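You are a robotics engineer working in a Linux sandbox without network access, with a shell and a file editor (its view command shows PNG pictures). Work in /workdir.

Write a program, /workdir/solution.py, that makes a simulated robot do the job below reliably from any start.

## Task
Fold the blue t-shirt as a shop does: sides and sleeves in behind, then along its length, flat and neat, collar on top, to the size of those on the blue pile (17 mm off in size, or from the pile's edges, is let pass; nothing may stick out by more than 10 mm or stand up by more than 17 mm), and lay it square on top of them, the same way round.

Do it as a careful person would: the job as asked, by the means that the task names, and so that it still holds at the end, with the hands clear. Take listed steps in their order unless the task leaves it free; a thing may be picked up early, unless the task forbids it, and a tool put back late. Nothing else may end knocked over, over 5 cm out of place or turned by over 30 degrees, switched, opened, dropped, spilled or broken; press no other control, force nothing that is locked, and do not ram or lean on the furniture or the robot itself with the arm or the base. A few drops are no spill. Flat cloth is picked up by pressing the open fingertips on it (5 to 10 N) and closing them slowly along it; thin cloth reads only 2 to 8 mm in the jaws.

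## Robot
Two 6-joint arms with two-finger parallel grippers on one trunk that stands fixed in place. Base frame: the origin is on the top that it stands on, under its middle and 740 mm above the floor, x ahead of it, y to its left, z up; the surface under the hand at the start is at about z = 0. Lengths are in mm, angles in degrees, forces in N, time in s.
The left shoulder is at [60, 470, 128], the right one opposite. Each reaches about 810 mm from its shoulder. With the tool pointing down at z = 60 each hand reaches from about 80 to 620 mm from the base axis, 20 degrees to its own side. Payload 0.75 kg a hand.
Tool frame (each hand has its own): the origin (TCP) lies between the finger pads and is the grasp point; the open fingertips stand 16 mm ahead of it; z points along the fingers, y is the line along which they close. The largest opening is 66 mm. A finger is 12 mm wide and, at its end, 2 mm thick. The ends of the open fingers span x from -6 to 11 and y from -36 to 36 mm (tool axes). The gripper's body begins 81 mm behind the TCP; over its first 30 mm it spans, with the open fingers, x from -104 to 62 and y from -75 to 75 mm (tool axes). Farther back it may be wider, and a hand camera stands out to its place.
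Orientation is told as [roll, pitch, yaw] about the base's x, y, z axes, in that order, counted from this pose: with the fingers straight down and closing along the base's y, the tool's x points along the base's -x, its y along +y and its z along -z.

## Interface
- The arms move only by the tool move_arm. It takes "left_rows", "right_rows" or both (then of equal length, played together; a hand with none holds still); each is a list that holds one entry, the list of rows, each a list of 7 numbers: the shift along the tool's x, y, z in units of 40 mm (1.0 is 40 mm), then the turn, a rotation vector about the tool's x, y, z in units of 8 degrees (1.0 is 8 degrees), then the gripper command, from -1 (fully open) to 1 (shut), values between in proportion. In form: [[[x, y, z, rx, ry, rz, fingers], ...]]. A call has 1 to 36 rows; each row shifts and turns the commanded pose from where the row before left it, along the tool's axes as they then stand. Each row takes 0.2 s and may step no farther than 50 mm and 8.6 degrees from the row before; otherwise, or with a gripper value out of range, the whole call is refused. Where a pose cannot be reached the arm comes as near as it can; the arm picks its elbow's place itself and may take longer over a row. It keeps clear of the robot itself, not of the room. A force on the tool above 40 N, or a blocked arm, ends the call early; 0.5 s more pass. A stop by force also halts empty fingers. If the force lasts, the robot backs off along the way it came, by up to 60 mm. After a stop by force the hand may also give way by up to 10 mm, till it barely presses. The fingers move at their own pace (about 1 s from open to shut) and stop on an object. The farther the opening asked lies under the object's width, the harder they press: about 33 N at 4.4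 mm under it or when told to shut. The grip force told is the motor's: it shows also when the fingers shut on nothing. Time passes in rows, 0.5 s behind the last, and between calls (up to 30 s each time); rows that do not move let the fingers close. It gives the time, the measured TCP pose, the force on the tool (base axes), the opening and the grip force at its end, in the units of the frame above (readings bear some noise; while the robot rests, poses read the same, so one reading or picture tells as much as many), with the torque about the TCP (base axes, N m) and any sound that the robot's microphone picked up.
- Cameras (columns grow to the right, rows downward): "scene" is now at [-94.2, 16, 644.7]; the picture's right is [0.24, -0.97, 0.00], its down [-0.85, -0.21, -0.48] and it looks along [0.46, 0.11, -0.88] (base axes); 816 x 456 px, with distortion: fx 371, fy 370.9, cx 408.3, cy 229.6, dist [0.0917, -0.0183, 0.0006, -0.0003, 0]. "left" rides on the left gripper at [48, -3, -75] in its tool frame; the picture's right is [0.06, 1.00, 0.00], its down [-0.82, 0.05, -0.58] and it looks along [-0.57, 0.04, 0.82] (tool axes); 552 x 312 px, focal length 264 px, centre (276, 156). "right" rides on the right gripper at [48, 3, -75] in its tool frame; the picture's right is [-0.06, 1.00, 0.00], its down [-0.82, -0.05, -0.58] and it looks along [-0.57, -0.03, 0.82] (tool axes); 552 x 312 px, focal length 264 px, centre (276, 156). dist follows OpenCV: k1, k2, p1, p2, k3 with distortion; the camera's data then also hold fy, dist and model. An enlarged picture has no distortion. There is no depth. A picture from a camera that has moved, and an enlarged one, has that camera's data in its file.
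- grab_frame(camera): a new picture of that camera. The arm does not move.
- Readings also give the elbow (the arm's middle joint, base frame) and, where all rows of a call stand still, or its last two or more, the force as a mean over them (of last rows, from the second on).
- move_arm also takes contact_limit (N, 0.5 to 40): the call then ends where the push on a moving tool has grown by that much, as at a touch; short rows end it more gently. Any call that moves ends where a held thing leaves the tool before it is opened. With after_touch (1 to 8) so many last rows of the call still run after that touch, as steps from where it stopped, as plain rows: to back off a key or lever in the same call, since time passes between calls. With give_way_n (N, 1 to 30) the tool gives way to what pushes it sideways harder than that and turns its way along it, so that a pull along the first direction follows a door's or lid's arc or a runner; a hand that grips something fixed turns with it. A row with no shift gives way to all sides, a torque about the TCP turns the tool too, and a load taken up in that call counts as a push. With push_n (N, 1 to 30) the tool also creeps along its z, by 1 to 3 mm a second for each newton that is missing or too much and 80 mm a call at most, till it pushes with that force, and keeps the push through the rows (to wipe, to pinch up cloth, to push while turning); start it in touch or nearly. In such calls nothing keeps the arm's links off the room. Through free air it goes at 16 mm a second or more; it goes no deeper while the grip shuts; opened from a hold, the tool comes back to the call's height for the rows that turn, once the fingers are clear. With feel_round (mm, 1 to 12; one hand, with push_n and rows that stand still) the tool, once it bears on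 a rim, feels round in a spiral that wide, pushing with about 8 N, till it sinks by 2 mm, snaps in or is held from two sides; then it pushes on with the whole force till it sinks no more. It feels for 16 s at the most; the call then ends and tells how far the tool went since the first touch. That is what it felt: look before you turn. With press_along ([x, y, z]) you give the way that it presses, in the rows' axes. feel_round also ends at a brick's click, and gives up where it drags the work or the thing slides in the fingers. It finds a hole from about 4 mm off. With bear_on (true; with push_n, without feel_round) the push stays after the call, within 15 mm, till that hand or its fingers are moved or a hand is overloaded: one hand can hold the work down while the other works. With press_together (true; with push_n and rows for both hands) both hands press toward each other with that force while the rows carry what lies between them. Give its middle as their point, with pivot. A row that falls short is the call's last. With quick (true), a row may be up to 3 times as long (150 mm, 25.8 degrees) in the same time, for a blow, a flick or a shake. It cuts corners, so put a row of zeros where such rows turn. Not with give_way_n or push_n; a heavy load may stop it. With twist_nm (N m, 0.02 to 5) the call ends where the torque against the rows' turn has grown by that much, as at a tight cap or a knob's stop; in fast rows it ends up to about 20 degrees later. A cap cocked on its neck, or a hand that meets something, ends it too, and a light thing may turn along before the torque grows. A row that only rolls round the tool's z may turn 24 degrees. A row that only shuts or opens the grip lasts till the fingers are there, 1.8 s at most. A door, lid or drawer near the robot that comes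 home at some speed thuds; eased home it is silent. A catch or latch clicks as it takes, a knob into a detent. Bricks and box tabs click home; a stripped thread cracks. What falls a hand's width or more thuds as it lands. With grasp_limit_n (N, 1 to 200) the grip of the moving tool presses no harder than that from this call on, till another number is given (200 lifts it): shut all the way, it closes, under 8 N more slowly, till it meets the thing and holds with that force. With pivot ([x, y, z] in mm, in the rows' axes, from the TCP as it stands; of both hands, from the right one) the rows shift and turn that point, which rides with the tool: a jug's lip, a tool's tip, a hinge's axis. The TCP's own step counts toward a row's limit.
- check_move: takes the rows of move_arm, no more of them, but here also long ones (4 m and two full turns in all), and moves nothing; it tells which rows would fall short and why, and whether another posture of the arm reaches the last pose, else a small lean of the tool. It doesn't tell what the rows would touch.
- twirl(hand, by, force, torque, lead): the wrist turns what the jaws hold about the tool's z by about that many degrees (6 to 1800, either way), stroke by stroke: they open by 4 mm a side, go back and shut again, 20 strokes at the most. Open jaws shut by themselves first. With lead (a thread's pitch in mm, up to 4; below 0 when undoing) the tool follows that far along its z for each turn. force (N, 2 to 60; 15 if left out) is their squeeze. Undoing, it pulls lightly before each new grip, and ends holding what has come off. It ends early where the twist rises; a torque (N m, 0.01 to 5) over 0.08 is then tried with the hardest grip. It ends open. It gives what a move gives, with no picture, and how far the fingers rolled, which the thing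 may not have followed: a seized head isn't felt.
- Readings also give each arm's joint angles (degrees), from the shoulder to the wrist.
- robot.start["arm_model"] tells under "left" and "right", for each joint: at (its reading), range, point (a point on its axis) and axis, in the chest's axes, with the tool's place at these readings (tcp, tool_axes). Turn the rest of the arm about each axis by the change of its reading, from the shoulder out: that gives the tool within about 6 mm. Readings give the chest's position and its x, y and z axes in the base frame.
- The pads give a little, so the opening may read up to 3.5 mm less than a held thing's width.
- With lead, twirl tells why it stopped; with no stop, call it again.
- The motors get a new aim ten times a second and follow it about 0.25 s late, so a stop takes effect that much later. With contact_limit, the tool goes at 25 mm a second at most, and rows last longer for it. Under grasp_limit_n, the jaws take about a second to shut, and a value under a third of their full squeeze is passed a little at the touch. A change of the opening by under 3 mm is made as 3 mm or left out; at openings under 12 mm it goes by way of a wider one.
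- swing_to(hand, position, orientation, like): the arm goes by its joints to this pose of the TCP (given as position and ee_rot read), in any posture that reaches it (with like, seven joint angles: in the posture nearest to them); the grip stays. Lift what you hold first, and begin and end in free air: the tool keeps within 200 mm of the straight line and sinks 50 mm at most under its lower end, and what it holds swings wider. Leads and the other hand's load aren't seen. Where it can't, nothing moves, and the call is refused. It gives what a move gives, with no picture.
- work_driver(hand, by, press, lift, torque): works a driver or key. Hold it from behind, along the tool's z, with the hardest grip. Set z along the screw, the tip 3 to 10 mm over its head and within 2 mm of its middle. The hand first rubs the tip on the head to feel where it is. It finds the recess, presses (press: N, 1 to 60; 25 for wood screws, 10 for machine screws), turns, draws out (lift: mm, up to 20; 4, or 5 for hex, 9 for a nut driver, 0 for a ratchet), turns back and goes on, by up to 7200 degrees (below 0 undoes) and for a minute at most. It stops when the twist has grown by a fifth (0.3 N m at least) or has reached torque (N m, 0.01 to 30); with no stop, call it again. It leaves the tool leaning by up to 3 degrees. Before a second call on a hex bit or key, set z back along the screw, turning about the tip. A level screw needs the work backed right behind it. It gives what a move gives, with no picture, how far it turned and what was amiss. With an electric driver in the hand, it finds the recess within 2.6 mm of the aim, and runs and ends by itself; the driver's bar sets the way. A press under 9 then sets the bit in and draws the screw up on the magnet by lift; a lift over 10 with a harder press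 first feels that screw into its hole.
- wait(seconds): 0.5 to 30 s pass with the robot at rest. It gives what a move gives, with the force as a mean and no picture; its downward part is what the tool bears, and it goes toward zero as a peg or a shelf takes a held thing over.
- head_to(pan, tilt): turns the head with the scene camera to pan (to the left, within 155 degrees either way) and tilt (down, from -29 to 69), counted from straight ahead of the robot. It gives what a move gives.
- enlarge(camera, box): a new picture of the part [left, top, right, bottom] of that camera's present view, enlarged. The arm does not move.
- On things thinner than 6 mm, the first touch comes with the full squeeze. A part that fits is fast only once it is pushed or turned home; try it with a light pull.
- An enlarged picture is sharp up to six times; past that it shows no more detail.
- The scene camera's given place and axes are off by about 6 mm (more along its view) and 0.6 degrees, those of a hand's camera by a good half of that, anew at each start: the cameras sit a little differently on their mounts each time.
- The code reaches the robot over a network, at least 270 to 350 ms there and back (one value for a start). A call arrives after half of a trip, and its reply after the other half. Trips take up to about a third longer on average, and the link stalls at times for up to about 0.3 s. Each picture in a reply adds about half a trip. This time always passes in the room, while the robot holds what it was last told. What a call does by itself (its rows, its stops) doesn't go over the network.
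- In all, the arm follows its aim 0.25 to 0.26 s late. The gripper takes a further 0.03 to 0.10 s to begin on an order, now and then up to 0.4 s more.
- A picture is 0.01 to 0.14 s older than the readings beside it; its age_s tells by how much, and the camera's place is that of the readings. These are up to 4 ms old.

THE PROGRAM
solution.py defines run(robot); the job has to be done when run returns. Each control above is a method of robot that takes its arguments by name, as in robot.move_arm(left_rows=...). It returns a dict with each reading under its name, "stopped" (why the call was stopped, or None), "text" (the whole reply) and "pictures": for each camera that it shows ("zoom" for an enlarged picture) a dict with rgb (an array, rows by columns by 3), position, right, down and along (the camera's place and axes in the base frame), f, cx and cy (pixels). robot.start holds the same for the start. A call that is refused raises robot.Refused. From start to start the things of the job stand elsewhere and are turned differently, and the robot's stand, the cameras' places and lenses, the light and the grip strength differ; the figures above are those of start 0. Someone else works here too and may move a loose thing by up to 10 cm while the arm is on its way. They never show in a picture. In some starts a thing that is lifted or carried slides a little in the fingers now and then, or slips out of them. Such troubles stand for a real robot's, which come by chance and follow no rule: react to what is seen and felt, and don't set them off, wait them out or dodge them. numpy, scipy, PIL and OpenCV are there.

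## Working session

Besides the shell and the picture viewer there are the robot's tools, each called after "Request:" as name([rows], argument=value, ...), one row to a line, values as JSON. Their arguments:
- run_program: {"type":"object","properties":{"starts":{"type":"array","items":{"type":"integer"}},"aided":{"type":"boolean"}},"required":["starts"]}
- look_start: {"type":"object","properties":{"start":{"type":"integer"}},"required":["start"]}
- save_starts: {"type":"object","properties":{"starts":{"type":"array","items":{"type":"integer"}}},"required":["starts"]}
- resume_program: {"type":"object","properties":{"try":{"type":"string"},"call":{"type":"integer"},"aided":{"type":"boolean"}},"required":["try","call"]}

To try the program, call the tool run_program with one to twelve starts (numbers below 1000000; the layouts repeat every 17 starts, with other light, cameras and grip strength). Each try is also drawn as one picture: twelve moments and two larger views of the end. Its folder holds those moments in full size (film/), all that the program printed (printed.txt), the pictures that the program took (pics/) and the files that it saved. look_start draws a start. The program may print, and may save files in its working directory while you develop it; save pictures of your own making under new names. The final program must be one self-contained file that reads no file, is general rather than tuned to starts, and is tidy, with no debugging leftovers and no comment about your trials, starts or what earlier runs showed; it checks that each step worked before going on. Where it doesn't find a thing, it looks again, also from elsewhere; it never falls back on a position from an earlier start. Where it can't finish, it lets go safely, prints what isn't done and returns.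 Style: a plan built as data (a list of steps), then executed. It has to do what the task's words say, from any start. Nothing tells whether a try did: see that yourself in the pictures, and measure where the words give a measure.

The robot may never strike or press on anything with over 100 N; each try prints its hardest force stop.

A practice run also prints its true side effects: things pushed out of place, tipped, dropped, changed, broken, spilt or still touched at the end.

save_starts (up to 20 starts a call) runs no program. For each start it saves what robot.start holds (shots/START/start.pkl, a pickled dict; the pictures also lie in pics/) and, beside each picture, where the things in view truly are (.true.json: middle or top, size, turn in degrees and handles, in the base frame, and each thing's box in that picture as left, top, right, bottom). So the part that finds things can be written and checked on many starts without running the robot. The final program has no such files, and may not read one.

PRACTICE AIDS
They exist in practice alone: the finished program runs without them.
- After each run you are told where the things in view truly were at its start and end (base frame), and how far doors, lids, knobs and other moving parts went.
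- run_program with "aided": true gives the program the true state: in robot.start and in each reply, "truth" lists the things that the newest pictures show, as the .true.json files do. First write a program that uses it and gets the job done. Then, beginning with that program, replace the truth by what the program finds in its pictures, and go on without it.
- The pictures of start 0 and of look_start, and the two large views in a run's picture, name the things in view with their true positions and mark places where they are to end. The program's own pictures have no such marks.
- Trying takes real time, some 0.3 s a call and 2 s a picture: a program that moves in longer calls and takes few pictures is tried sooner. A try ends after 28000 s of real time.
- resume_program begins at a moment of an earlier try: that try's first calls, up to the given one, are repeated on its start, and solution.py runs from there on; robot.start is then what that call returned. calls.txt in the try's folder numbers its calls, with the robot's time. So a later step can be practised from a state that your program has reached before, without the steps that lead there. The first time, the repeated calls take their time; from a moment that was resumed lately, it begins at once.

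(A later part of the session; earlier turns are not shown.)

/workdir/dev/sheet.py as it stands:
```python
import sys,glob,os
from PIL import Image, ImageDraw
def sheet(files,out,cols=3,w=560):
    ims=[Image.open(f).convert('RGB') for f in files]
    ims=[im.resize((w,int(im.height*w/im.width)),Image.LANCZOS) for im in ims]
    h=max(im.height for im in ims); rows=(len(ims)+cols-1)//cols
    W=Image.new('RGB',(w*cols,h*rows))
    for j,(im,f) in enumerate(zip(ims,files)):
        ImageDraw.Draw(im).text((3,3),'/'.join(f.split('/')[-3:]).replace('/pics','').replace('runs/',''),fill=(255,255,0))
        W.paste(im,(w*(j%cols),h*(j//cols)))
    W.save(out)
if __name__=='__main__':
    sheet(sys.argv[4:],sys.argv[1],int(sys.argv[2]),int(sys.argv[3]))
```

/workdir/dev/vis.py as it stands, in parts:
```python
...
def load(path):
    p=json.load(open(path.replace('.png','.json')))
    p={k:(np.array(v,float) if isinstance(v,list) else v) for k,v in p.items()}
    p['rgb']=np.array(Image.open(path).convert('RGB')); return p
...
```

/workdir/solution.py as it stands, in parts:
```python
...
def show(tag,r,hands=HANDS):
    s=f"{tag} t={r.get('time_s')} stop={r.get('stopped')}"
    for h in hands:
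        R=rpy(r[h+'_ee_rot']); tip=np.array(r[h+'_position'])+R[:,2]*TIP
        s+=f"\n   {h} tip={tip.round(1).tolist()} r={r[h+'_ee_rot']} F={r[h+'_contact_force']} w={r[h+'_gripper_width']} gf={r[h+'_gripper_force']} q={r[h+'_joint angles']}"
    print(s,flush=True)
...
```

```bash
cd /workdir; cat runs/004_start16/printed.txt | sed 's/left hand would fall short: //; s/no clear posture reaches the last pose from here//' | cut -c1-260 | tail -n +7; python3 dev/sheet.py /tmp/s.png 2 816 $(ls runs/004_start16/pics/*.png | tail -3)
```

```text
down 0 20 row 6, 7, 8, 9, 10 (row 6: the arm would meet the robot's body; short by 20.0 mm and 0.0 degrees; ; it does with the tool turned by [0.0, 30.0, 0.0] degrees about the base axes)
down 0 250 row 1, 6, 7, 8, 9, 10 (row 1: joint 5 at its end (1 is at the shoulder); short by 4.0 mm and 2.0 degrees; )
down 45 20 row 6, 7, 8, 9, 10 (row 6: the arm would meet the robot's body; short by 18.0 mm and 0.0 degrees; )
down 45 250 row 1, 6, 7, 8, 9, 10 (row 1: the arm is stretched; short by 5.0 mm and 3.0 degrees; )
down 90 20 row 6, 7, 8, 9, 10 (row 6: the arm would meet the robot's body; short by 20.0 mm and 0.0 degrees; )
down 90 250 row 1, 6, 7, 8, 9, 10 (row 1: joint 5 at its end (1 is at the shoulder); short by 5.0 mm and 5.0 degrees; )
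down -90 20 row 6, 7, 8, 9, 10 (row 6: the arm would meet the robot's body; short by 21.0 mm and 0.0 degrees; )
down -90 250 row 1, 6, 7, 8, 9, 10 (row 1: the arm is stretched; short by 4.0 mm and 2.0 degrees; )
down -135 20 row 6, 7, 8, 9, 10 (row 6: the arm would meet the robot's body; short by 19.0 mm and 0.0 degrees; ; it does with the tool turned by [0.0, 30.0, 0.0] degrees about the base axes)
down -135 250 row 1, 6, 7, 8, 9, 10 (row 1: joint 5 at its end (1 is at the shoulder); short by 5.0 mm and 3.0 degrees; )
tilt 20 row 7, 8, 9, 10 (row 7: the arm would meet the robot's body; short by 16.0 mm and 0.0 degrees; )
tilt 35 row 9, 10 (row 9: the arm would meet the robot's body; short by 9.0 mm and 0.0 degrees; )
tilt 50 row 10 (row 10: the arm would meet the robot's body; short by 23.0 mm and 0.0 degrees; )
pile 65 -90 45 0 [-60] row 4, 5, 6, 7, 8, 9, 10, 11, 12, 13, 14, 15 (row 4: the arm would meet the robot's body; short by 14.0 mm and 0.0 degrees; )
pile 65 -90 45 -90 [-60] row 4, 5, 6, 7, 8, 9, 10, 11, 12, 13, 14, 15 (row 4: the arm would meet the robot's body; short by 15.0 mm and 0.0 degrees; )
pile 65 -90 60 0 [-60] row 4, 5, 6, 7, 8, 9, 10, 11, 12, 13, 14, 15 (row 4: the arm would meet the robot's body; short by 5.0 mm and 0.0 degrees; )
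pile 65 -90 60 -90 [-60] row 1, 2, 3, 4, 5, 6, 7, 8, 9, 10, 11, 12, 13, 14, 15 (row 1: joint 6 at its end (1 is at the shoulder); short by 16.0 mm and 18.0 degrees; )
pile 65 -90 75 0 [-60] row 5, 6, 7, 8, 9, 10, 11, 12, 13, 14, 15 (row 5: the arm would meet the robot's body; short by 18.0 mm and 0.0 degrees; )
pile 65 -90 75 -90 [-60] row 1, 2, 3, 4, 5, 6, 7, 8, 9, 10, 11, 12, 13, 14, 15 (row 1: the arm can't take that pose from this posture; short by 42.0 mm and 46.0 degrees; )
pile 65 -110 45 0 [-60] row 7, 8, 9, 10, 11, 12, 13, 14, 15 (row 7: the arm would meet the robot's body; short by 23.0 mm and 0.0 degrees; )
pile 65 -110 45 -90 [-60] row 6, 7, 8, 9, 10, 11, 12, 13, 14, 15 (row 6: the arm would meet the robot's body; short by 5.0 mm and 0.0 degrees; )
pile 65 -110 60 0 [-60] row 7, 8, 9, 10, 11, 12, 13, 14, 15 (row 7: the arm would meet the robot's body; short by 4.0 mm and 0.0 degrees; )
pile 65 -110 60 -90 [-60] row 1, 2, 3, 4, 5, 6, 7, 8, 9, 10, 11, 12, 13, 14, 15 (row 1: joint 6 at its end (1 is at the shoulder); short by 20.0 mm and 24.0 degrees; )
pile 65 -110 75 0 [-60] row 8, 9, 10, 11, 12, 13, 14, 15 (row 8: the arm would meet the robot's body; short by 11.0 mm and 0.0 degrees; )
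pile 65 -110 75 -90 [-60] row 1, 2, 3, 4, 5, 6, 7, 8, 9, 10, 11, 12, 13, 14, 15 (row 1: joint 6 at its end (1 is at the shoulder); short by 40.0 mm and 48.0 degrees; )
pile 65 -130 45 0 [-60] row 8, 9, 10, 11, 12, 13, 14, 15 (row 8: the arm would meet the robot's body; short by 5.0 mm and 0.0 degrees; )
pile 65 -130 45 -90 [-60] row 1, 2, 8, 9, 10, 11, 12, 13, 14, 15 (row 1: joint 6 at its end (1 is at the shoulder); short by 10.0 mm and 14.0 degrees; )
pile 65 -130 60 0 [-60] row 10, 11, 12, 13, 14, 15 (row 10: the arm would meet the robot's body; short by 16.0 mm and 0.0 degrees; )
pile 65 -130 60 -90 [-60] row 1, 2, 3, 4, 5, 6, 7, 8, 9, 10, 11, 12, 13, 14, 15 (row 1: joint 6 at its end (1 is at the shoulder); short by 25.0 mm and 33.0 degrees; )
pile 65 -130 75 0 [-60] row 11, 12, 13, 14, 15 (row 11: the arm would meet the robot's body; short by 18.0 mm and 0.0 degrees; )
pile 65 -130 75 -90 [-60] row 1, 2, 3, 4, 5, 6, 7, 8, 9, 10, 11, 12, 13, 14, 15 (row 1: joint 6 at its end (1 is at the shoulder); short by 39.0 mm and 51.0 degrees; )
pile 65 -150 45 0 [-60] row 2, 3, 4, 5, 10, 11, 12, 13, 14, 15 (row 2: joint 2 at its end (1 is at the shoulder); short by 42.0 mm and 0.0 degrees; )
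pile 65 -150 45 -90 [-60] row 2, 3, 4, 5, 6, 7, 8, 9, 10, 11, 12, 13, 14, 15 (row 2: joint 6 at its end (1 is at the shoulder); short by 80.0 mm and 0.0 degrees; )
pile 65 -150 60 0 [-60] row 2, 3, 4, 11, 12, 13, 14, 15 (row 2: joint 2 at its end (1 is at the shoulder); short by 33.0 mm and 0.0 degrees; )
pile 65 -150 60 -90 [-60] row 2, 3, 4, 5, 11, 12, 13, 14, 15 (row 2: joint 6 at its end (1 is at the shoulder); short by 46.0 mm and 0.0 degrees; )
pile 65 -150 75 0 [-60] row 2, 3, 4, 12, 13, 14, 15 (row 2: joint 2 at its end (1 is at the shoulder); short by 37.0 mm and 0.0 degrees; )
pile 65 -150 75 -90 [-60] row 1, 2, 3, 4, 12, 13, 14, 15 (row 1: joint 5 at its end (1 is at the shoulder); short by 91.0 mm and 116.0 degrees; )
pile 280 -90 45 0 [-60] row 4, 5, 6, 7, 8, 9, 10, 11, 12, 13, 14, 15 (row 4: the arm would meet the robot's body; short by 16.0 mm and 0.0 degrees; )
pile 280 -90 45 -90 [-60] row 4, 5, 6, 7, 8, 9, 10, 11, 12, 13, 14, 15 (row 4: the arm would meet the robot's body; short by 18.0 mm and 0.0 degrees; )
pile 280 -90 60 0 [-60] row 4, 5, 6, 7, 8, 9, 10, 11, 12, 13, 14, 15 (row 4: the arm would meet the robot's body; short by 7.0 mm and 0.0 degrees; )
pile 280 -90 60 -90 [-60] row 4, 5, 6, 7, 8, 9, 10, 11, 12, 13, 14, 15 (row 4: the arm would meet the robot's body; short by 9.0 mm and 0.0 degrees; )
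pile 280 -90 75 0 [-60] row 5, 6, 7, 8, 9, 10, 11, 12, 13, 14, 15 (row 5: the arm would meet the robot's body; short by 21.0 mm and 0.0 degrees; )
pile 280 -90 75 -90 [-60] row 5, 6, 7, 8, 9, 10, 11, 12, 13, 14, 15 (row 5: the arm would meet the robot's body; short by 24.0 mm and 0.0 degrees; )
pile 280 -110 45 0 [-60] row 2, 3, 6, 7, 8, 9, 10, 11, 12, 13, 14, 15 (row 2: the arm is stretched; short by 17.0 mm and 0.0 degrees; )
pile 280 -110 45 -90 [-60] row 2, 3, 6, 7, 8, 9, 10, 11, 12, 13, 14, 15 (row 2: the arm is stretched; short by 19.0 mm and 0.0 degrees; )
pile 280 -110 60 0 [-60] row 7, 8, 9, 10, 11, 12, 13, 14, 15 (row 7: the arm would meet the robot's body; short by 6.0 mm and 0.0 degrees; )
pile 280 -110 60 -90 [-60] row 7, 8, 9, 10, 11, 12, 13, 14, 15 (row 7: the arm would meet the robot's body; short by 7.0 mm and 0.0 degrees; )
pile 280 -110 75 0 [-60] row 8, 9, 10, 11, 12, 13, 14, 15 (row 8: the arm would meet the robot's body; short by 14.0 mm and 0.0 degrees; )
pile 280 -110 75 -90 [-60] row 1, 2, 8, 9, 10, 11, 12, 13, 14, 15 (row 1: joint 6 at its end (1 is at the shoulder); short by 4.0 mm and 5.0 degrees; )
pile 280 -130 45 0 [] row 2, 3, 4, 5, 6, 7, 8, 9, 10, 11, 12, 13, 14, 15 (row 2: the arm is stretched; short by 100.0 mm and 0.0 degrees; )
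pile 280 -130 45 -90 [] row 2, 3, 4, 5, 6, 7, 8, 9, 10, 11, 12, 13, 14, 15 (row 2: the arm is stretched; short by 101.0 mm and 0.0 degrees; )
pile 280 -130 60 0 [-60] row 2, 3, 10, 11, 12, 13, 14, 15 (row 2: the arm is stretched; short by 29.0 mm and 0.0 degrees; )
pile 280 -130 60 -90 [-60] row 2, 3, 10, 11, 12, 13, 14, 15 (row 2: the arm is stretched; short by 27.0 mm and 0.0 degrees; )
pile 280 -130 75 0 [-60] row 11, 12, 13, 14, 15 (row 11: the arm would meet the robot's body; short by 21.0 mm and 0.0 degrees; )
pile 280 -130 75 -90 [-60] row 1, 2, 11, 12, 13, 14, 15 (row 1: joint 6 at its end (1 is at the shoulder); short by 6.0 mm and 8.0 degrees; )
pile 280 -150 45 0 [] row 1, 2, 3, 4, 5, 6, 7, 8, 9, 10, 11, 12, 13, 14, 15 (row 1: the arm is stretched; short by 13.0 mm and 8.0 degrees; )
pile 280 -150 45 -90 [] row 1, 2, 3, 4, 5, 6, 7, 8, 9, 10, 11, 12, 13, 14, 15 (row 1: joint 5 at its end (1 is at the shoulder); short by 110.0 mm and 118.0 degrees; )
pile 280 -150 60 0 [] row 2, 3, 4, 5, 6, 7, 8, 9, 10, 11, 12, 13, 14, 15 (row 2: the arm is stretched; short by 175.0 mm and 0.0 degrees; )
pile 280 -150 60 -90 [] row 1, 2, 3, 4, 5, 6, 7, 8, 9, 10, 11, 12, 13, 14, 15 (row 1: joint 5 at its end (1 is at the shoulder); short by 117.0 mm and 129.0 degrees; )
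pile 280 -150 75 0 [-60] row 2, 3, 4, 5, 6, 7, 8, 12, 13, 14, 15 (row 2: the arm is stretched; short by 115.0 mm and 0.0 degrees; )
pile 280 -150 75 -90 [-60] row 1, 2, 3, 4, 5, 6, 7, 8, 9, 10, 11, 12, 13, 14, 15 (row 1: joint 5 at its end (1 is at the shoulder); short by 120.0 mm and 136.0 degrees; )
```

View /tmp/s.png

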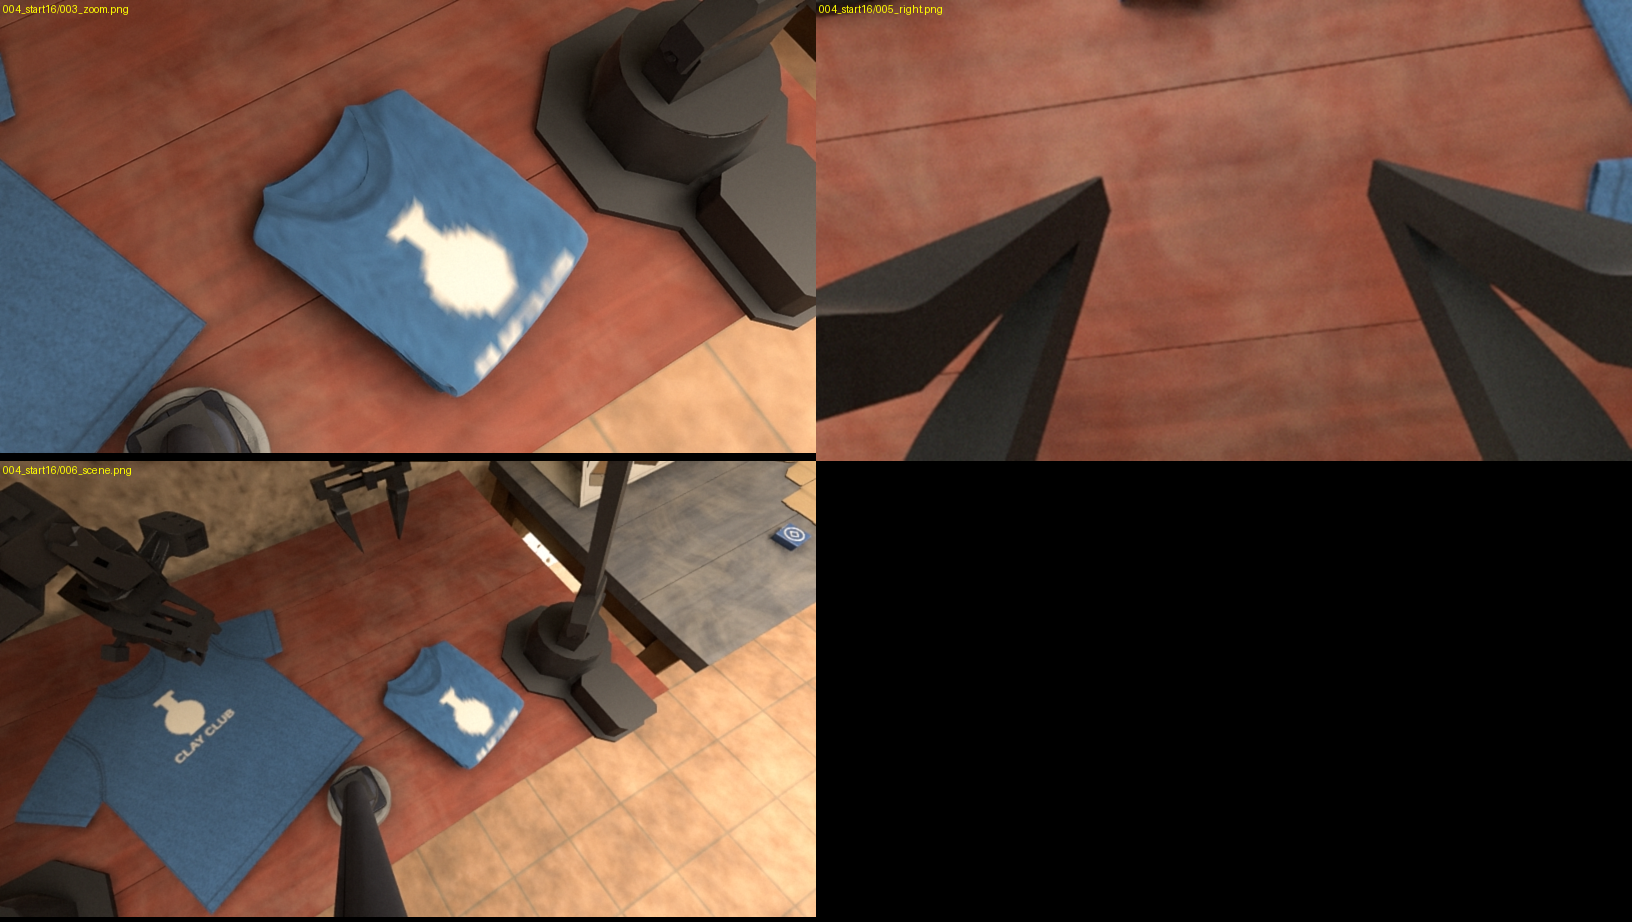

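```bash
cd /workdir; cat > dev/lib2.py <<'E'
import numpy as np, cv2, time, pickle
HANDS=('left','right')
R0=np.diag([-1.,1,-1]); UP=np.array([0,0,1.]); FLAT=np.array([1.,1,0])
SH={'left':np.array([60,470,128.]),'right':np.array([60,-470,128.])}
TIP=16.; TOOL=215.7
def rot(v): return cv2.Rodrigues(np.radians(np.asarray(v,float)))[0]
def rotvec(R): return np.degrees(cv2.Rodrigues(R)[0].ravel())
def rpy(r): return rot([0,0,r[2]])@rot([0,r[1],0])@rot([r[0],0,0])@R0
def to_rpy(R):
    M=R@R0; return np.degrees([np.arctan2(M[2,1],M[2,2]),-np.arcsin(np.clip(M[2,0],-1,1)),np.arctan2(M[1,0],M[0,0])])
def dirv(a): return np.array([np.cos(np.radians(a)),np.sin(np.radians(a)),0.])
def head(v): return np.degrees(np.arctan2(v[1],v[0]))
def wrap(a): return (a+180)%360-180
def orient(yaw,tilt=(0,0,0)): return rot(np.cross(np.array(tilt,float),UP))@rot([0,0,yaw])@R0
def margin(h,tip,Z,dmax=590,mast=172):
    """>0 where the arm reaches tip with tool axis Z (n x 3)"""
    W=tip-Z*TOOL; w=W-SH[h]; r=np.hypot(w[:,0],w[:,1]); d=np.hypot(r,w[:,2]); dc=np.clip(d,60,605)
    up=np.arctan2(r,w[:,2])-np.arccos((305.9**2+dc*dc-300**2)/(2*305.9*dc))
    fore=up+np.pi-np.arccos((305.9**2+300**2-dc*dc)/(2*305.9*300))
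    e=w[:,:2]/r[:,None]; F=np.c_[e*np.sin(fore)[:,None],np.cos(fore)]
    pitch=np.degrees(np.arccos(np.clip((F*Z).sum(1),-1,1)))
    k=np.clip(-(e@SH[h][:2]),0,r); gap=np.linalg.norm(SH[h][:2]+e*k[:,None],axis=1)
    return np.min([dmax-d,d-170,(120-pitch)*3,(79-np.degrees(up))*5,gap-mast],axis=0)
_a,_b=np.meshgrid(np.arange(-100,100.1,2.5),np.arange(-100,100.1,2.5)); _m=np.hypot(_a,_b).ravel(); _k=_m<=100
AXES=np.c_[np.c_[_a.ravel(),_b.ravel()]*(np.sin(np.radians(_m))/np.maximum(_m,1e-9))[:,None],-np.cos(np.radians(_m))][_k]
def reach(h,tip,R,**kw):
    z=R[:,2]
    if margin(h,tip,z[None],**kw)[0]>=0: return R
    m=margin(h,tip,AXES,**kw); i=np.argmax(AXES@z+np.minimum(m,0)*.2)
    if m[i]<-2: print('UNREACHABLE',h,tip.round(),m[i].round())
    c=np.cross(z,AXES[i]); n=np.linalg.norm(c)
    return R if n<1e-6 else rot(c/n*np.degrees(np.arctan2(n,z@AXES[i])))@R
def show(tag,r,hands=HANDS):
    s=f"{tag} t={r.get('time_s')} stop={r.get('stopped')}"
    for h in hands:
        R=rpy(r[h+'_ee_rot']); tip=np.array(r[h+'_position'])+R[:,2]*TIP
        s+=f"\n   {h} tip={tip.round(1).tolist()} r={r[h+'_ee_rot']} F={r[h+'_contact_force']} T={r[h+'_wrist_torque']} w={r[h+'_gripper_width']} gf={r[h+'_gripper_force']} q={r[h+'_joint angles']}"
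    for l in r['text'].split('\n'):
        if 'reach' in l or 'sound' in l or 'left the' in l or 'slip' in l: s+='\n   !! '+l
    print(s,flush=True)
class Bot:
    def __init__(s,robot,state=None):
        s.robot=robot; r=robot.start; s.last=r; s.calls=0
        s.R={h:rpy(r[h+'_ee_rot']) for h in HANDS}
        s.p={h:np.array(r[h+'_position'],float)+s.R[h][:,2]*TIP for h in HANDS}
        s.w={h:(r[h+'_gripper_width'] if r[h+'_gripper_force']<5 else 0.) for h in HANDS}
    def state(s,hands=HANDS): return {h:(s.p[h].round(1).tolist(),to_rpy(s.R[h]).round(1).tolist(),round(float(s.w[h]),1)) for h in hands}
    def tip(s,h): r=s.last; return np.array(r[h+'_position'])+rpy(r[h+'_ee_rot'])[:,2]*TIP
    def send(s,poses,tag='',**kw):
        rows={}
        for h,ks in poses.items():
            rows[h]=[]
            for p,R,w in ks:
                d=s.R[h].T@((p-R[:,2]*TIP)-(s.p[h]-s.R[h][:,2]*TIP))
                rows[h].append([*map(float,d/40),*map(float,rotvec(s.R[h].T@R)/8),float(np.clip(1-w/33,-1,1))])
                s.p[h],s.R[h],s.w[h]=np.array(p,float),R,w
        N=len(rows[h])
        for i in range(0,N,36):
            t=time.time()
            r=s.robot.move_arm(**{h+'_rows':[v[i:i+36]] for h,v in rows.items()},**kw); s.calls+=1
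            show(f"[{s.calls}] {tag} n={N} {kw} real={time.time()-t:.1f} cmd={s.state(poses)}",r,poses)
        s.last=r
        return r
    def follow(s,paths,step=30,turn=7.5,n=1,tag='',**kw):
        keys={h:[(s.p[h],s.R[h],s.w[h])]+[tuple(a if a is not None else b for a,b in zip(k,(s.p[h],s.R[h],s.w[h]))) for k in ks] for h,ks in paths.items()}
        K=len(next(iter(keys.values()))); cost=np.zeros(K); turns={}
        for h,ks in keys.items():
            turns[h]=[rotvec(a[1].T@b[1]) for a,b in zip(ks,ks[1:])]
            for i in range(1,K): cost[i]=max(cost[i],np.linalg.norm(np.array(ks[i][0])-ks[i-1][0])/step,np.linalg.norm(turns[h][i-1])/turn,1e-3)
        T=np.cumsum(cost); N=max(n,int(np.ceil(T[-1]-1e-6))); poses={h:[] for h in keys}
        for t in np.interp(np.linspace(0,T[-1],N+1)[1:],T,np.arange(K)):
            i=min(int(t),K-2); f=t-i
            for h,ks in keys.items():
                poses[h].append((np.array(ks[i][0])*(1-f)+np.array(ks[i+1][0])*f,ks[i][1]@rot(turns[h][i]*f),ks[i+1][2]))
        return s.send(poses,tag,**kw)
    def go(s,step=30,n=1,tag='',**kw):
        return s.follow({h:[kw.pop(h)] for h in HANDS if h in kw},step=step,n=n,tag=tag,**kw)
    def pic(s,*cams):
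        for c in cams: r=s.robot.grab_frame(camera=c); s.calls+=1
        return r
    def force(s,h): return s.last[h+'_contact_force'][2]
    def pinch(s,grips,force=7,hover=20,pics=True):
        s.go(tag='hover',step=20,**{h:(p+UP*hover,R,w) for h,(p,R,w) in grips.items()})
        F0={h:np.clip(s.force(h),3,7) for h in grips}
        fix={h:(grips[h][0]-s.tip(h))*FLAT for h in grips}
        s.go(tag='press',step=10,**{h:(p+fix[h]*.7-UP*8,R,w) for h,(p,R,w) in grips.items()})
        for i in range(3):
            miss={h:F0[h]+force-s.force(h) for h in grips}
            if max(miss.values())<2.5: break
            s.go(tag='press',step=10,**{h:(s.p[h]-UP*np.clip(miss[h]*1.1,-4,7),None,None) for h in grips})
        if pics: s.pic(*grips)
        s.send({h:[(s.p[h]-UP*.2*(k+1),s.R[h],w) for k,w in enumerate([grips[h][2]*.8,grips[h][2]*.6,grips[h][2]*.4,0,0,0])] for h in grips},'close')
        s.floor={h:s.tip(h)[2] for h in grips}
        if pics: s.pic(*grips)
    def resync(s,hands,lag):
        for h in hands:
            e=s.tip(h)+lag-s.p[h]; print('   resync',h,e.round(1))
            if abs(e[2])>3: s.p[h]=s.p[h]+UP*e[2]
    def carry(s,keys,pref,m=4,**kw):
        """keys: hand -> list of tips; pref: hand -> list of R or one R"""
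        paths={}
        for h,ks in keys.items():
            ks=[s.p[h]]+[np.array(k,float) for k in ks]; Rs=pref[h] if isinstance(pref[h],list) else [pref[h]]*len(ks); paths[h]=[]
            for i in range(len(ks)-1):
                tv=rotvec(Rs[i].T@Rs[i+1])
                for f in np.arange(1,m+1)/m:
                    p=ks[i]*(1-f)+ks[i+1]*f; paths[h].append((p,reach(h,p,Rs[i]@rot(tv*f)),None))
        return s.follow(paths,**kw)
def truth(r,name='blue t-shirt'): return [t for t in r['truth'] if t['name']==name]
E
cat dev/lib2.py > solution.py; cat >> solution.py <<'E'
def run(robot):
    b=Bot(robot)
    c=np.array(truth(robot.start)[0]['own_corners'],float); c[:,2]=0
    o=(c[0]+c[1])/2; v=(c[0]-c[1])/np.linalg.norm(c[0]-c[1]); u=np.array([v[1],-v[0],0]); th0=head(u)
    robot.head_to(pan=12,tilt=58); b.calls+=1
    H0=o+16*u-95*v; S0=o+408*u-95*v; span=392
    def least(h,p,yaw,d,lo=0):
        for tl in range(lo,50,2):
            R=orient(yaw,dirv(d)*tl)
            if min(margin(h,p+UP*z,R[:,2][None])[0] for z in (-10,50))>0: break
        return R,tl
    RL,tl=least('left',S0,th0,th0); RR,tr=least('right',H0,th0+180,th0+180,10)
    print('tilt',tl,tr,H0,S0)
    W=36
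    b.go(tag='over',step=45,left=(S0+UP*50,RL,W),right=(H0+UP*50,RR,W))
    b.pinch({'left':(S0,RL,W),'right':(H0,RR,W)})
    b.go(tag='raise',step=20,left=(S0+UP*50+v*25,None,None),right=(H0+UP*50+v*25+u*4,None,None))
    b.resync(HANDS,UP*4)
    X0,Y0=140,15
    PL=orient(0,(tl,0,0)); PR=orient(180,(-tr,0,0))
    def line(keys,first=False,**kw):
        b.carry({'right':[[X0+16,Y0+y,z] for y,z in keys],'left':[[X0+16+span-4,Y0+y,z] for y,z in keys]},
            {'left':[RL if first else PL]+[PL]*len(keys),'right':[RR if first else PR]+[PR]*len(keys)},**kw)
    line([(80,220),(40,365),(-25,365)],True,tag='hang',step=35); b.pic('scene')
    line([(200,175)],tag='lay1'); b.pic('scene')
    line([(107,92)],tag='lay2'); b.pic('scene')
    line([(12,8)],tag='lay3',step=20); b.pic('scene','left','right')
    b.go(tag='open',left=(b.p['left']+UP*1,None,24),right=(b.p['right']+UP*1,None,24),n=3)
    b.go(tag='up',left=(b.p['left']+UP*60,None,None),right=(b.p['right']+UP*60,None,None))
    b.go(tag='away',step=45,left=([380,430,200],orient(-90),None),right=([330,-330,200],orient(90),None))
    b.pic('scene'); robot.enlarge(camera='scene',box=[270,130,590,340]); b.calls+=1
    PL=orient(-90,(0,-25,0)); PR=orient(90,(0,25,0))
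    L0=np.array([X0+212,Y0+189-16,5.]); Q0=np.array([X0+212,Y0+16,5.]); W=40
    b.go(tag='over',step=45,left=(L0+UP*60,PL,W),right=(Q0+UP*60,PR,W))
    b.pinch({'left':(L0,PL,W),'right':(Q0,PR,W)})
    b.go(tag='raise',step=20,left=(L0+UP*50,None,None),right=(Q0+UP*50,None,None))
    b.resync(HANDS,UP*4)
    def line(keys,**kw):
        b.carry({'right':[[x,Q0[1],z] for x,z in keys],'left':[[x,L0[1],z] for x,z in keys]},{'left':PL,'right':PR},**kw)
    line([(352,250),(450,250)],tag='hang'); b.pic('scene')
    line([(190,14)],tag='lay'); b.pic('scene','left','right')
    b.go(tag='open',left=(b.p['left']+UP*1,None,30),right=(b.p['right']+UP*1,None,30),n=3)
    b.go(tag='up',left=(b.p['left']+UP*60,None,None),right=(b.p['right']+UP*60,None,None))
    b.go(tag='away',step=45,left=([380,430,200],orient(-90),None),right=([330,-330,200],orient(90),None))
    b.pic('scene'); robot.enlarge(camera='scene',box=[270,130,590,340])
E
cat > dev/dry.py <<'E'
"""kinematic dry run of solution.py: no cloth, rows are checked and followed exactly"""
import sys,pickle,json,numpy as np,importlib.util,copy
sp=importlib.util.spec_from_file_location('sol','/workdir/solution.py'); S=importlib.util.module_from_spec(sp); sp.loader.exec_module(S)
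from scipy.spatial.transform import Rotation as Rot
R0=np.diag([-1.,1,-1]); SH={'left':np.array([60,470,128.]),'right':np.array([60,-470,128.])}
def ik(h,C,R):
    w=C-R[:,2]*199.7-SH[h]; r=np.hypot(w[0],w[1]); d=np.hypot(r,w[2]); a1=np.degrees(np.arctan2(w[1],w[0])); dd=min(d,605.8)
    up=np.degrees(np.arctan2(r,w[2])-np.arccos((305.9**2+dd*dd-9e4)/(2*305.9*dd))); bend=180-np.degrees(np.arccos((305.9**2+9e4-dd*dd)/(2*305.9*300)))
    F=Rot.from_euler('ZY',[a1,up+bend],degrees=True).as_matrix(); a5,a6,a7=Rot.from_matrix(F.T@R).as_euler('ZYZ',degrees=True)
    return np.array([a1,up-11.3,bend+11.3,a5,a6,a7,d])
class Robot:
    class Refused(Exception): pass
    def __init__(s,i):
        s.start=pickle.load(open(f'/workdir/shots/{i}/start.pkl','rb')); s.start['truth']=json.load(open(f'/workdir/shots/{i}/pics/000_scene.true.json'))['things']
        s.C={h:np.array(s.start[h+'_position']) for h in SH}; s.R={h:Rot.from_euler('xyz',s.start[h+'_ee_rot'],degrees=True).as_matrix()@R0 for h in SH}; s.w={h:66 for h in SH}; s.t=0; s.q={}
    def reply(s):
        r=dict(s.start); r['text']=''; r['time_s']=round(s.t,1)
        for h in SH:
            r[h+'_position']=s.C[h].round(1).tolist(); r[h+'_ee_rot']=Rot.from_matrix(s.R[h]@R0).as_euler('xyz',degrees=True).round(1).tolist(); r[h+'_gripper_width']=max(s.w[h],3)
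            r[h+'_contact_force']=[0,0,14 if s.C[h][2]<20 else 3]; r[h+'_joint angles']=ik(h,s.C[h],s.R[h]).round().tolist()
        return r
    def move_arm(s,**kw):
        for h in SH:
            for n,row in enumerate(kw.get(h+'_rows',[[]])[0]):
                assert np.linalg.norm(row[:3])*40<=50.01 and np.linalg.norm(row[3:6])*8<=8.6,(h,row)
                s.C[h]=s.C[h]+s.R[h]@row[:3]*40; s.R[h]=s.R[h]@Rot.from_rotvec(np.array(row[3:6])*8,degrees=True).as_matrix(); s.w[h]=33*(1-row[6])
                q=ik(h,s.C[h],s.R[h])
                if q[6]>604 or q[1]>70 or q[4]>125 or q[4]<8 or abs(q[5])>173 or (h in s.q and abs(q-s.q[h])[3:6].max()>40): print('   DRY WARN',h,n,s.C[h].round(),q.round())
                s.q[h]=q
        s.t+=.85+.2*max(len(kw.get(h+'_rows',[[]])[0]) for h in SH); return s.reply()
    def __getattr__(s,n): return lambda **kw: s.reply()
for i in sys.argv[1:]: print('=====',i); S.run(Robot(int(i)))
E
python3 dev/dry.py 0 1 3 14 16 | grep -E "WARN|UNREA|===|tilt|Error" | head -50; python3 dev/dry.py 0 | cut -c1-200 | sed 's/F=.*q=/q=/' | head -70
```

```text
===== 0
tilt 0 30 [87.31522043 48.61559259  0.        ] [476.46686298  95.78548865   0.        ]
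   DRY WARN right 15 [ 196. -120.  110.] [ 63.  21.  87.  11.  94. 175. 478.]
   DRY WARN right 16 [183. -99. 104.] [  65.   24.   84.   14.   94. -176.  488.]
===== 1
tilt 22 22 [ 92.0921603  -40.01754962   0.        ] [479.64216324  18.88062712   0.        ]
   DRY WARN right 15 [ 189. -168.  107.] [ 62.  10. 104.   9.  84. 178. 420.]
   DRY WARN right 16 [ 176. -149.  101.] [  64.   12.  102.   11.   83. -173.  427.]
===== 3
tilt 18 30 [76.53411126 33.04079541  0.        ] [467.33755105   2.43570675   0.        ]
===== 14
tilt 0 20 [118.93668388  -5.32376921   0.        ] [475.67928133 157.15305734   0.        ]
   DRY WARN right 14 [ 201. -135.  105.] [ 64.  15.  95.   5.  85. 174. 451.]
   DRY WARN right 15 [ 188. -113.   98.] [  67.   19.   92.    7.   86. -177.  463.]
===== 16
tilt 0 34 [82.40853054 20.59770283  0.        ] [446.77528523 165.16902807   0.        ]
   DRY WARN right 15 [ 173. -108.  101.] [ 67.  25.  84.  11.  98. 179. 489.]
   DRY WARN right 16 [160. -86.  95.] [  68.   29.   79.   14.   99. -172.  502.]
===== 0
tilt 0 30 [87.31522043 48.61559259  0.        ] [476.46686298  95.78548865   0.        ]
   DRY WARN right 15 [ 196. -120.  110.] [ 63.  21.  87.  11.  94. 175. 478.]
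   DRY WARN right 16 [183. -99. 104.] [  65.   24.   84.   14.   94. -176.  488.]
[2] over n=24 {} real=0.0 cmd={'left': ([476.5, 95.8, 50.0], [0.0, 0.0, 6.9], 36.0), 'right': ([87.3, 48.6, 50.0], [0.0, -30.0, -173.1], 36.0)} t=5.7 stop=None
   left tip=[476.5, 95.8, 50.0] r=[0.0, 0.0, 6.9] q=[-42.0, 47.0, 47.0, -0.0, 86.0, -49.0, 577.0]
   right tip=[87.4, 48.6, 50.0] r=[-0.0, -30.0, -173.1] q=[76.0, 45.0, 57.0, 28.0, 90.0, -114.0, 559.0]
[3] hover n=2 {} real=0.0 cmd={'left': ([476.5, 95.8, 20.0], [0.0, 0.0, 6.9], 36.0), 'right': ([87.3, 48.6, 20.0], [0.0, -30.0, -173.1], 36.0)} t=6.9 stop=None
   left tip=[476.5, 95.8, 20.0] r=[0.0, 0.0, 6.9] q=[-42.0, 48.0, 51.0, -0.0, 81.0, -49.0, 570.0]
   right tip=[87.4, 48.6, 20.0] r=[-0.0, -30.0, -173.1] q=[76.0, 47.0, 59.0, 28.0, 86.0, -116.0, 554.0]
[4] press n=3 {} real=0.0 cmd={'left': ([476.4, 95.8, -8.0], [0.0, 0.0, 6.9], 36.0), 'right': ([87.3, 48.6, -8.0], [0.0, -30.0, -173.1], 36.0)} t=8.4 stop=None
   left tip=[476.4, 95.8, -8.0] r=[0.0, 0.0, 6.9] q=[-42.0, 50.0, 53.0, -0.0, 77.0, -49.0, 566.0]
   right tip=[87.3, 48.6, -8.0] r=[-0.0, -30.0, -173.1] q=[76.0, 49.0, 61.0, 28.0, 83.0, -118.0, 551.0]
[7] close n=6 {} real=0.0 cmd={'left': ([476.4, 95.8, -9.2], [0.0, 0.0, 6.9], 0.0), 'right': ([87.3, 48.6, -9.2], [0.0, -30.0, -173.1], 0.0)} t=10.4 stop=None
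   left tip=[476.4, 95.8, -9.2] r=[0.0, 0.0, 6.9] q=[-42.0, 50.0, 53.0, -0.0, 77.0, -49.0, 565.0]
   right tip=[87.3, 48.6, -9.2] r=[-0.0, -30.0, -173.1] q=[76.0, 49.0, 61.0, 28.0, 83.0, -118.0, 551.0]
[10] raise n=4 {} real=0.0 cmd={'left': ([473.5, 120.6, 50.0], [0.0, 0.0, 6.9], 0.0), 'right': ([88.3, 73.9, 50.0], [0.0, -30.0, -173.1], 0.0)} t=12.1 stop=None
   left tip=[473.5, 120.6, 50.0] r=[0.0, 0.0, 6.9] q=[-40.0, 42.0, 57.0, -0.0, 81.0, -47.0, 559.0]
   right tip=[88.3, 73.9, 50.0] r=[-0.0, -30.0, -173.1] q=[76.0, 52.0, 43.0, 28.0, 96.0, -110.0, 583.0]
   resync left [ 0. -0.  4.]
   resync right [-0.  0.  4.]
[11] hang n=15 {} real=0.0 cmd={'right': ([156.0, -10.0, 365.0], [-24.0, -31.8, -179.6], 0.0), 'left': ([544.0, -10.0, 365.0], [-57.8, -38.7, 22.0], 0.0)} t=15.9 stop=None
   right tip=[156.0, -10.0, 361.0] r=[-24.0, -31.8, -179.6] q=[62.0, 20.0, 43.0, 40.0, 104.0, -97.0, 583.0]
   left tip=[544.0, -10.0, 361.0] r=[-57.8, -38.7, 22.0] q=[-44.0, 29.0, 43.0, -3.0, 42.0, -43.0, 583.0]
[13] lay1 n=10 {} real=0.0 cmd={'right': ([156.0, 215.0, 175.0], [-43.1, -24.3, 177.5], 0.0), 'left': ([544.0, 215.0, 175.0], [-2.5, -5.0, 0.1], 0.0)} t=18.8 stop=None
   right tip=[156.0, 215.0, 171.0] r=[-43.1, -24.3, 177.5] q=[74.0, 46.0, 40.0, 33.0, 57.0, -103.0, 587.0]
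   left tip=[544.0, 215.0, 171.0] r=[-2.5, -5.0, 0.1] q=[-28.0, 38.0, 41.0, 0.0, 96.0, -28.0, 586.0]
[15] lay2 n=5 {} real=0.0 cmd={'right': ([156.0, 122.0, 92.0], [-14.3, -25.7, 179.4], 0.0), 'left': ([544.0, 122.0, 92.0], [-5.0, -7.5, 0.3], 0.0)} t=20.6 stop=None
   right tip=[156.0, 122.0, 87.9] r=[-14.3, -25.7, 179.4] q=[71.0, 50.0, 39.0, 29.0, 85.0, -106.0, 588.0]
   left tip=[544.0, 122.0, 88.0] r=[-5.0, -7.5, 0.3] q=[-36.0, 48.0, 39.0, 0.0, 84.0, -36.0, 588.0]
[17] lay3 n=7 {} real=0.0 cmd={'right': ([156.0, 27.0, 8.0], [0.0, -30.0, 180.0], 0.0), 'left': ([544.0, 27.0, 8.0], [-10.3, -17.4, 1.6], 0.0)} t=22.9 stop=None
   right tip=[156.0, 27.0, 3.9] r=[0.0, -30.0, -180.0] q=[68.0, 46.0, 65.0, 28.0, 83.0, -119.0, 541.0]
   left tip=[544.0, 27.0, 4.0] r=[-10.3, -17.4, 1.6] q=[-44.0, 58.0, 38.0, 5.0, 65.0, -46.0, 589.0]
[21] open n=3 {} real=0.0 cmd={'left': ([544.0, 27.0, 9.0], [-10.3, -17.4, 1.6], 24.0), 'right': ([156.0, 27.0, 9.0], [0.0, -30.0, 180.0], 24.0)} t=24.3 stop=None
   left tip=[544.0, 27.0, 5.0] r=[-10.3, -17.4, 1.6] q=[-44.0, 58.0, 38.0, 5.0, 65.0, -46.0, 589.0]
   right tip=[156.0, 27.0, 4.9] r=[0.0, -30.0, -180.0] q=[68.0, 45.0, 65.0, 28.0, 83.0, -119.0, 541.0]
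[22] up n=2 {} real=0.0 cmd={'left': ([544.0, 27.0, 69.0], [-10.3, -17.4, 1.6], 24.0), 'right': ([156.0, 27.0, 69.0], [0.0, -30.0, 180.0], 24.0)} t=25.6 stop=None
   left tip=[544.0, 27.0, 65.0] r=[-10.3, -17.4, 1.6] q=[-44.0, 58.0, 27.0, 5.0, 76.0, -44.0, 600.0]
   right tip=[156.0, 27.0, 64.9] r=[0.0, -30.0, -180.0] q=[68.0, 41.0, 60.0, 28.0, 90.0, -115.0, 551.0]
[23] away n=13 {} real=0.0 cmd={'left': ([380.0, 430.0, 200.0], [-0.0, 0.0, -90.0], 24.0), 'right': ([330.0, -330.0, 200.0], [0.0, 0.0, 90.0], 24.0)} t=29.0 stop=None
   left tip=[380.0, 430.0, 196.0] r=[-0.0, 0.0, -90.0] q=[-7.0, -7.0, 101.0, 0.0, 86.0, 83.0, 430.0]
   right tip=[330.0, -330.0, 196.0] r=[-0.0, 0.0, 90.0] q=[27.0, -10.0, 105.0, -0.0, 86.0, -63.0, 416.0]
[26] over n=9 {} real=0.0 cmd={'left': ([352.0, 188.0, 65.0], [-0.0, -25.0, -90.0], 40.0), 'right': ([352.0, 31.0, 65.0], [0.0, -25.0, 90.0], 40.0)} t=31.7 stop=None
   left tip=[352.0, 188.0, 61.0] r=[-0.0, -25.0, -90.0] q=[-33.0, 7.0, 116.0, -29.0, 47.0, 75.0, 372.0]
   right tip=[352.0, 31.0, 61.0] r=[-0.0, -25.0, 90.0] q=[55.0, 34.0, 73.0, 18.0, 54.0, -44.0, 519.0]
[27] hover n=2 {} real=0.0 cmd={'left': ([352.0, 188.0, 25.0], [-0.0, -25.0, -90.0], 40.0), 'right': ([352.0, 31.0, 25.0], [0.0, -25.0, 90.0], 40.0)} t=32.9 stop=None
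   left tip=[352.0, 188.0, 21.0] r=[-0.0, -25.0, -90.0] q=[-33.0, 12.0, 118.0, -33.0, 40.0, 80.0, 360.0]
   right tip=[352.0, 31.0, 21.0] r=[-0.0, -25.0, 90.0] q=[55.0, 37.0, 76.0, 19.0, 48.0, -46.0, 511.0]
[28] press n=3 {} real=0.0 cmd={'left': ([352.0, 188.0, -3.0], [-0.0, -25.0, -90.0], 40.0), 'right': ([352.0, 31.0, -3.0], [0.0, -25.0, 90.0], 40.0)} t=34.4 stop=None
   left tip=[352.0, 187.9, -7.0] r=[-0.0, -25.0, -90.0] q=[-33.0, 15.0, 120.0, -37.0, 36.0, 85.0, 354.0]
   right tip=[352.0, 31.1, -7.0] r=[-0.0, -25.0, 90.0] q=[55.0, 39.0, 78.0, 21.0, 44.0, -48.0, 507.0]
[31] close n=6 {} real=0.0 cmd={'left': ([352.0, 188.0, -4.2], [-0.0, -25.0, -90.0], 0.0), 'right': ([352.0, 31.0, -4.2], [0.0, -25.0, 90.0], 0.0)} t=36.4 stop=None
   left tip=[352.0, 187.9, -8.2] r=[-0.0, -25.0, -90.0] q=[-33.0, 16.0, 120.0, -37.0, 36.0, 85.0, 354.0]
   right tip=[352.0, 31.1, -8.2] r=[-0.0, -25.0, 90.0] q=[55.0, 39.0, 78.0, 21.0, 44.0, -48.0, 507.0]
[34] raise n=3 {} real=0.0 cmd={'left': ([352.0, 188.0, 55.0], [-0.0, -25.0, -90.0], 0.0), 'right': ([352.0, 31.0, 55.0], [0.0, -25.0, 90.0], 0.0)} t=37.9 stop=None
   left tip=[352.0, 188.0, 51.0] r=[-0.0, -25.0, -90.0] q=[-33.0, 8.0, 116.0, -30.0, 45.0, 76.0, 368.0]
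   right tip=[352.0, 31.0, 51.0] r=[-0.0, -25.0, 90.0] q=[55.0, 34.0, 74.0, 18.0, 52.0, -44.0, 517.0]
   resync left [ 0.  0. -0.]
   resync right [ 0. -0. -0.]
[35] hang n=10 {} real=0.0 cmd={'right': ([450.0, 31.0, 250.0], [-10.1, -37.7, 91.3], 0.0), 'left': ([450.0, 188.0, 250.0], [-0.0, -25.0, -90.0], 0.0)} t=40.7 stop=None
   right tip=[450.0, 31.0, 245.9] r=[-10.1, -37.7, 91.3] q=[46.0, 36.0, 40.0, 19.0, 71.0, -42.0, 587.0]
   left tip=[450.0, 188.0, 246.0] r=[-0.0, -25.0, -90.0] q=[-26.0, 15.0, 67.0, -22.0, 86.0, 63.0, 536.0]
[37] lay n=12 {} real=0.0 cmd={'right': ([190.0, 31.0, 14.0], [0.0, -25.0, 90.0], 0.0), 'left': ([190.0, 188.0, 14.0], [-0.0, -25.0, -90.0], 0.0)} t=44.0 stop=None
   right tip=[190.0, 31.0, 10.0] r=[-0.0, -25.0, 90.0] q=[72.0, 25.0, 99.0, 14.0, 33.0, -28.0, 437.0]
   left tip=[190.0, 188.0, 10.0] r=[-0.0, -25.0, -90.0] q=[-56.0, -5.0, 144.0, -36.0, 24.0, 65.0, 244.0]
[41] open n=3 {} real=0.0 cmd={'left': ([190.0, 188.0, 15.0], [-0.0, -25.0, -90.0], 30.0), 'right': ([190.0, 31.0, 15.0], [0.0, -25.0, 90.0], 30.0)} t=45.4 stop=None
   left tip=[190.0, 188.0, 11.0] r=[-0.0, -25.0, -90.0] q=[-56.0, -5.0, 144.0, -35.0, 24.0, 65.0, 244.0]
   right tip=[190.0, 31.0, 11.0] r=[-0.0, -25.0, 90.0] q=[72.0, 25.0, 99.0, 14.0, 33.0, -28.0, 437.0]
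[42] up n=2 {} real=0.0 cmd={'left': ([190.0, 188.0, 75.0], [-0.0, -25.0, -90.0], 30.0), 'right': ([190.0, 31.0, 75.0], [0.0, -25.0, 90.0], 30.0)} t=46.7 stop=None
   left tip=[190.0, 188.0, 71.0] r=[-0.0, -25.0, -90.0] q=[-56.0, -15.0, 139.0, -23.0, 37.0, 50.0, 269.0]
```

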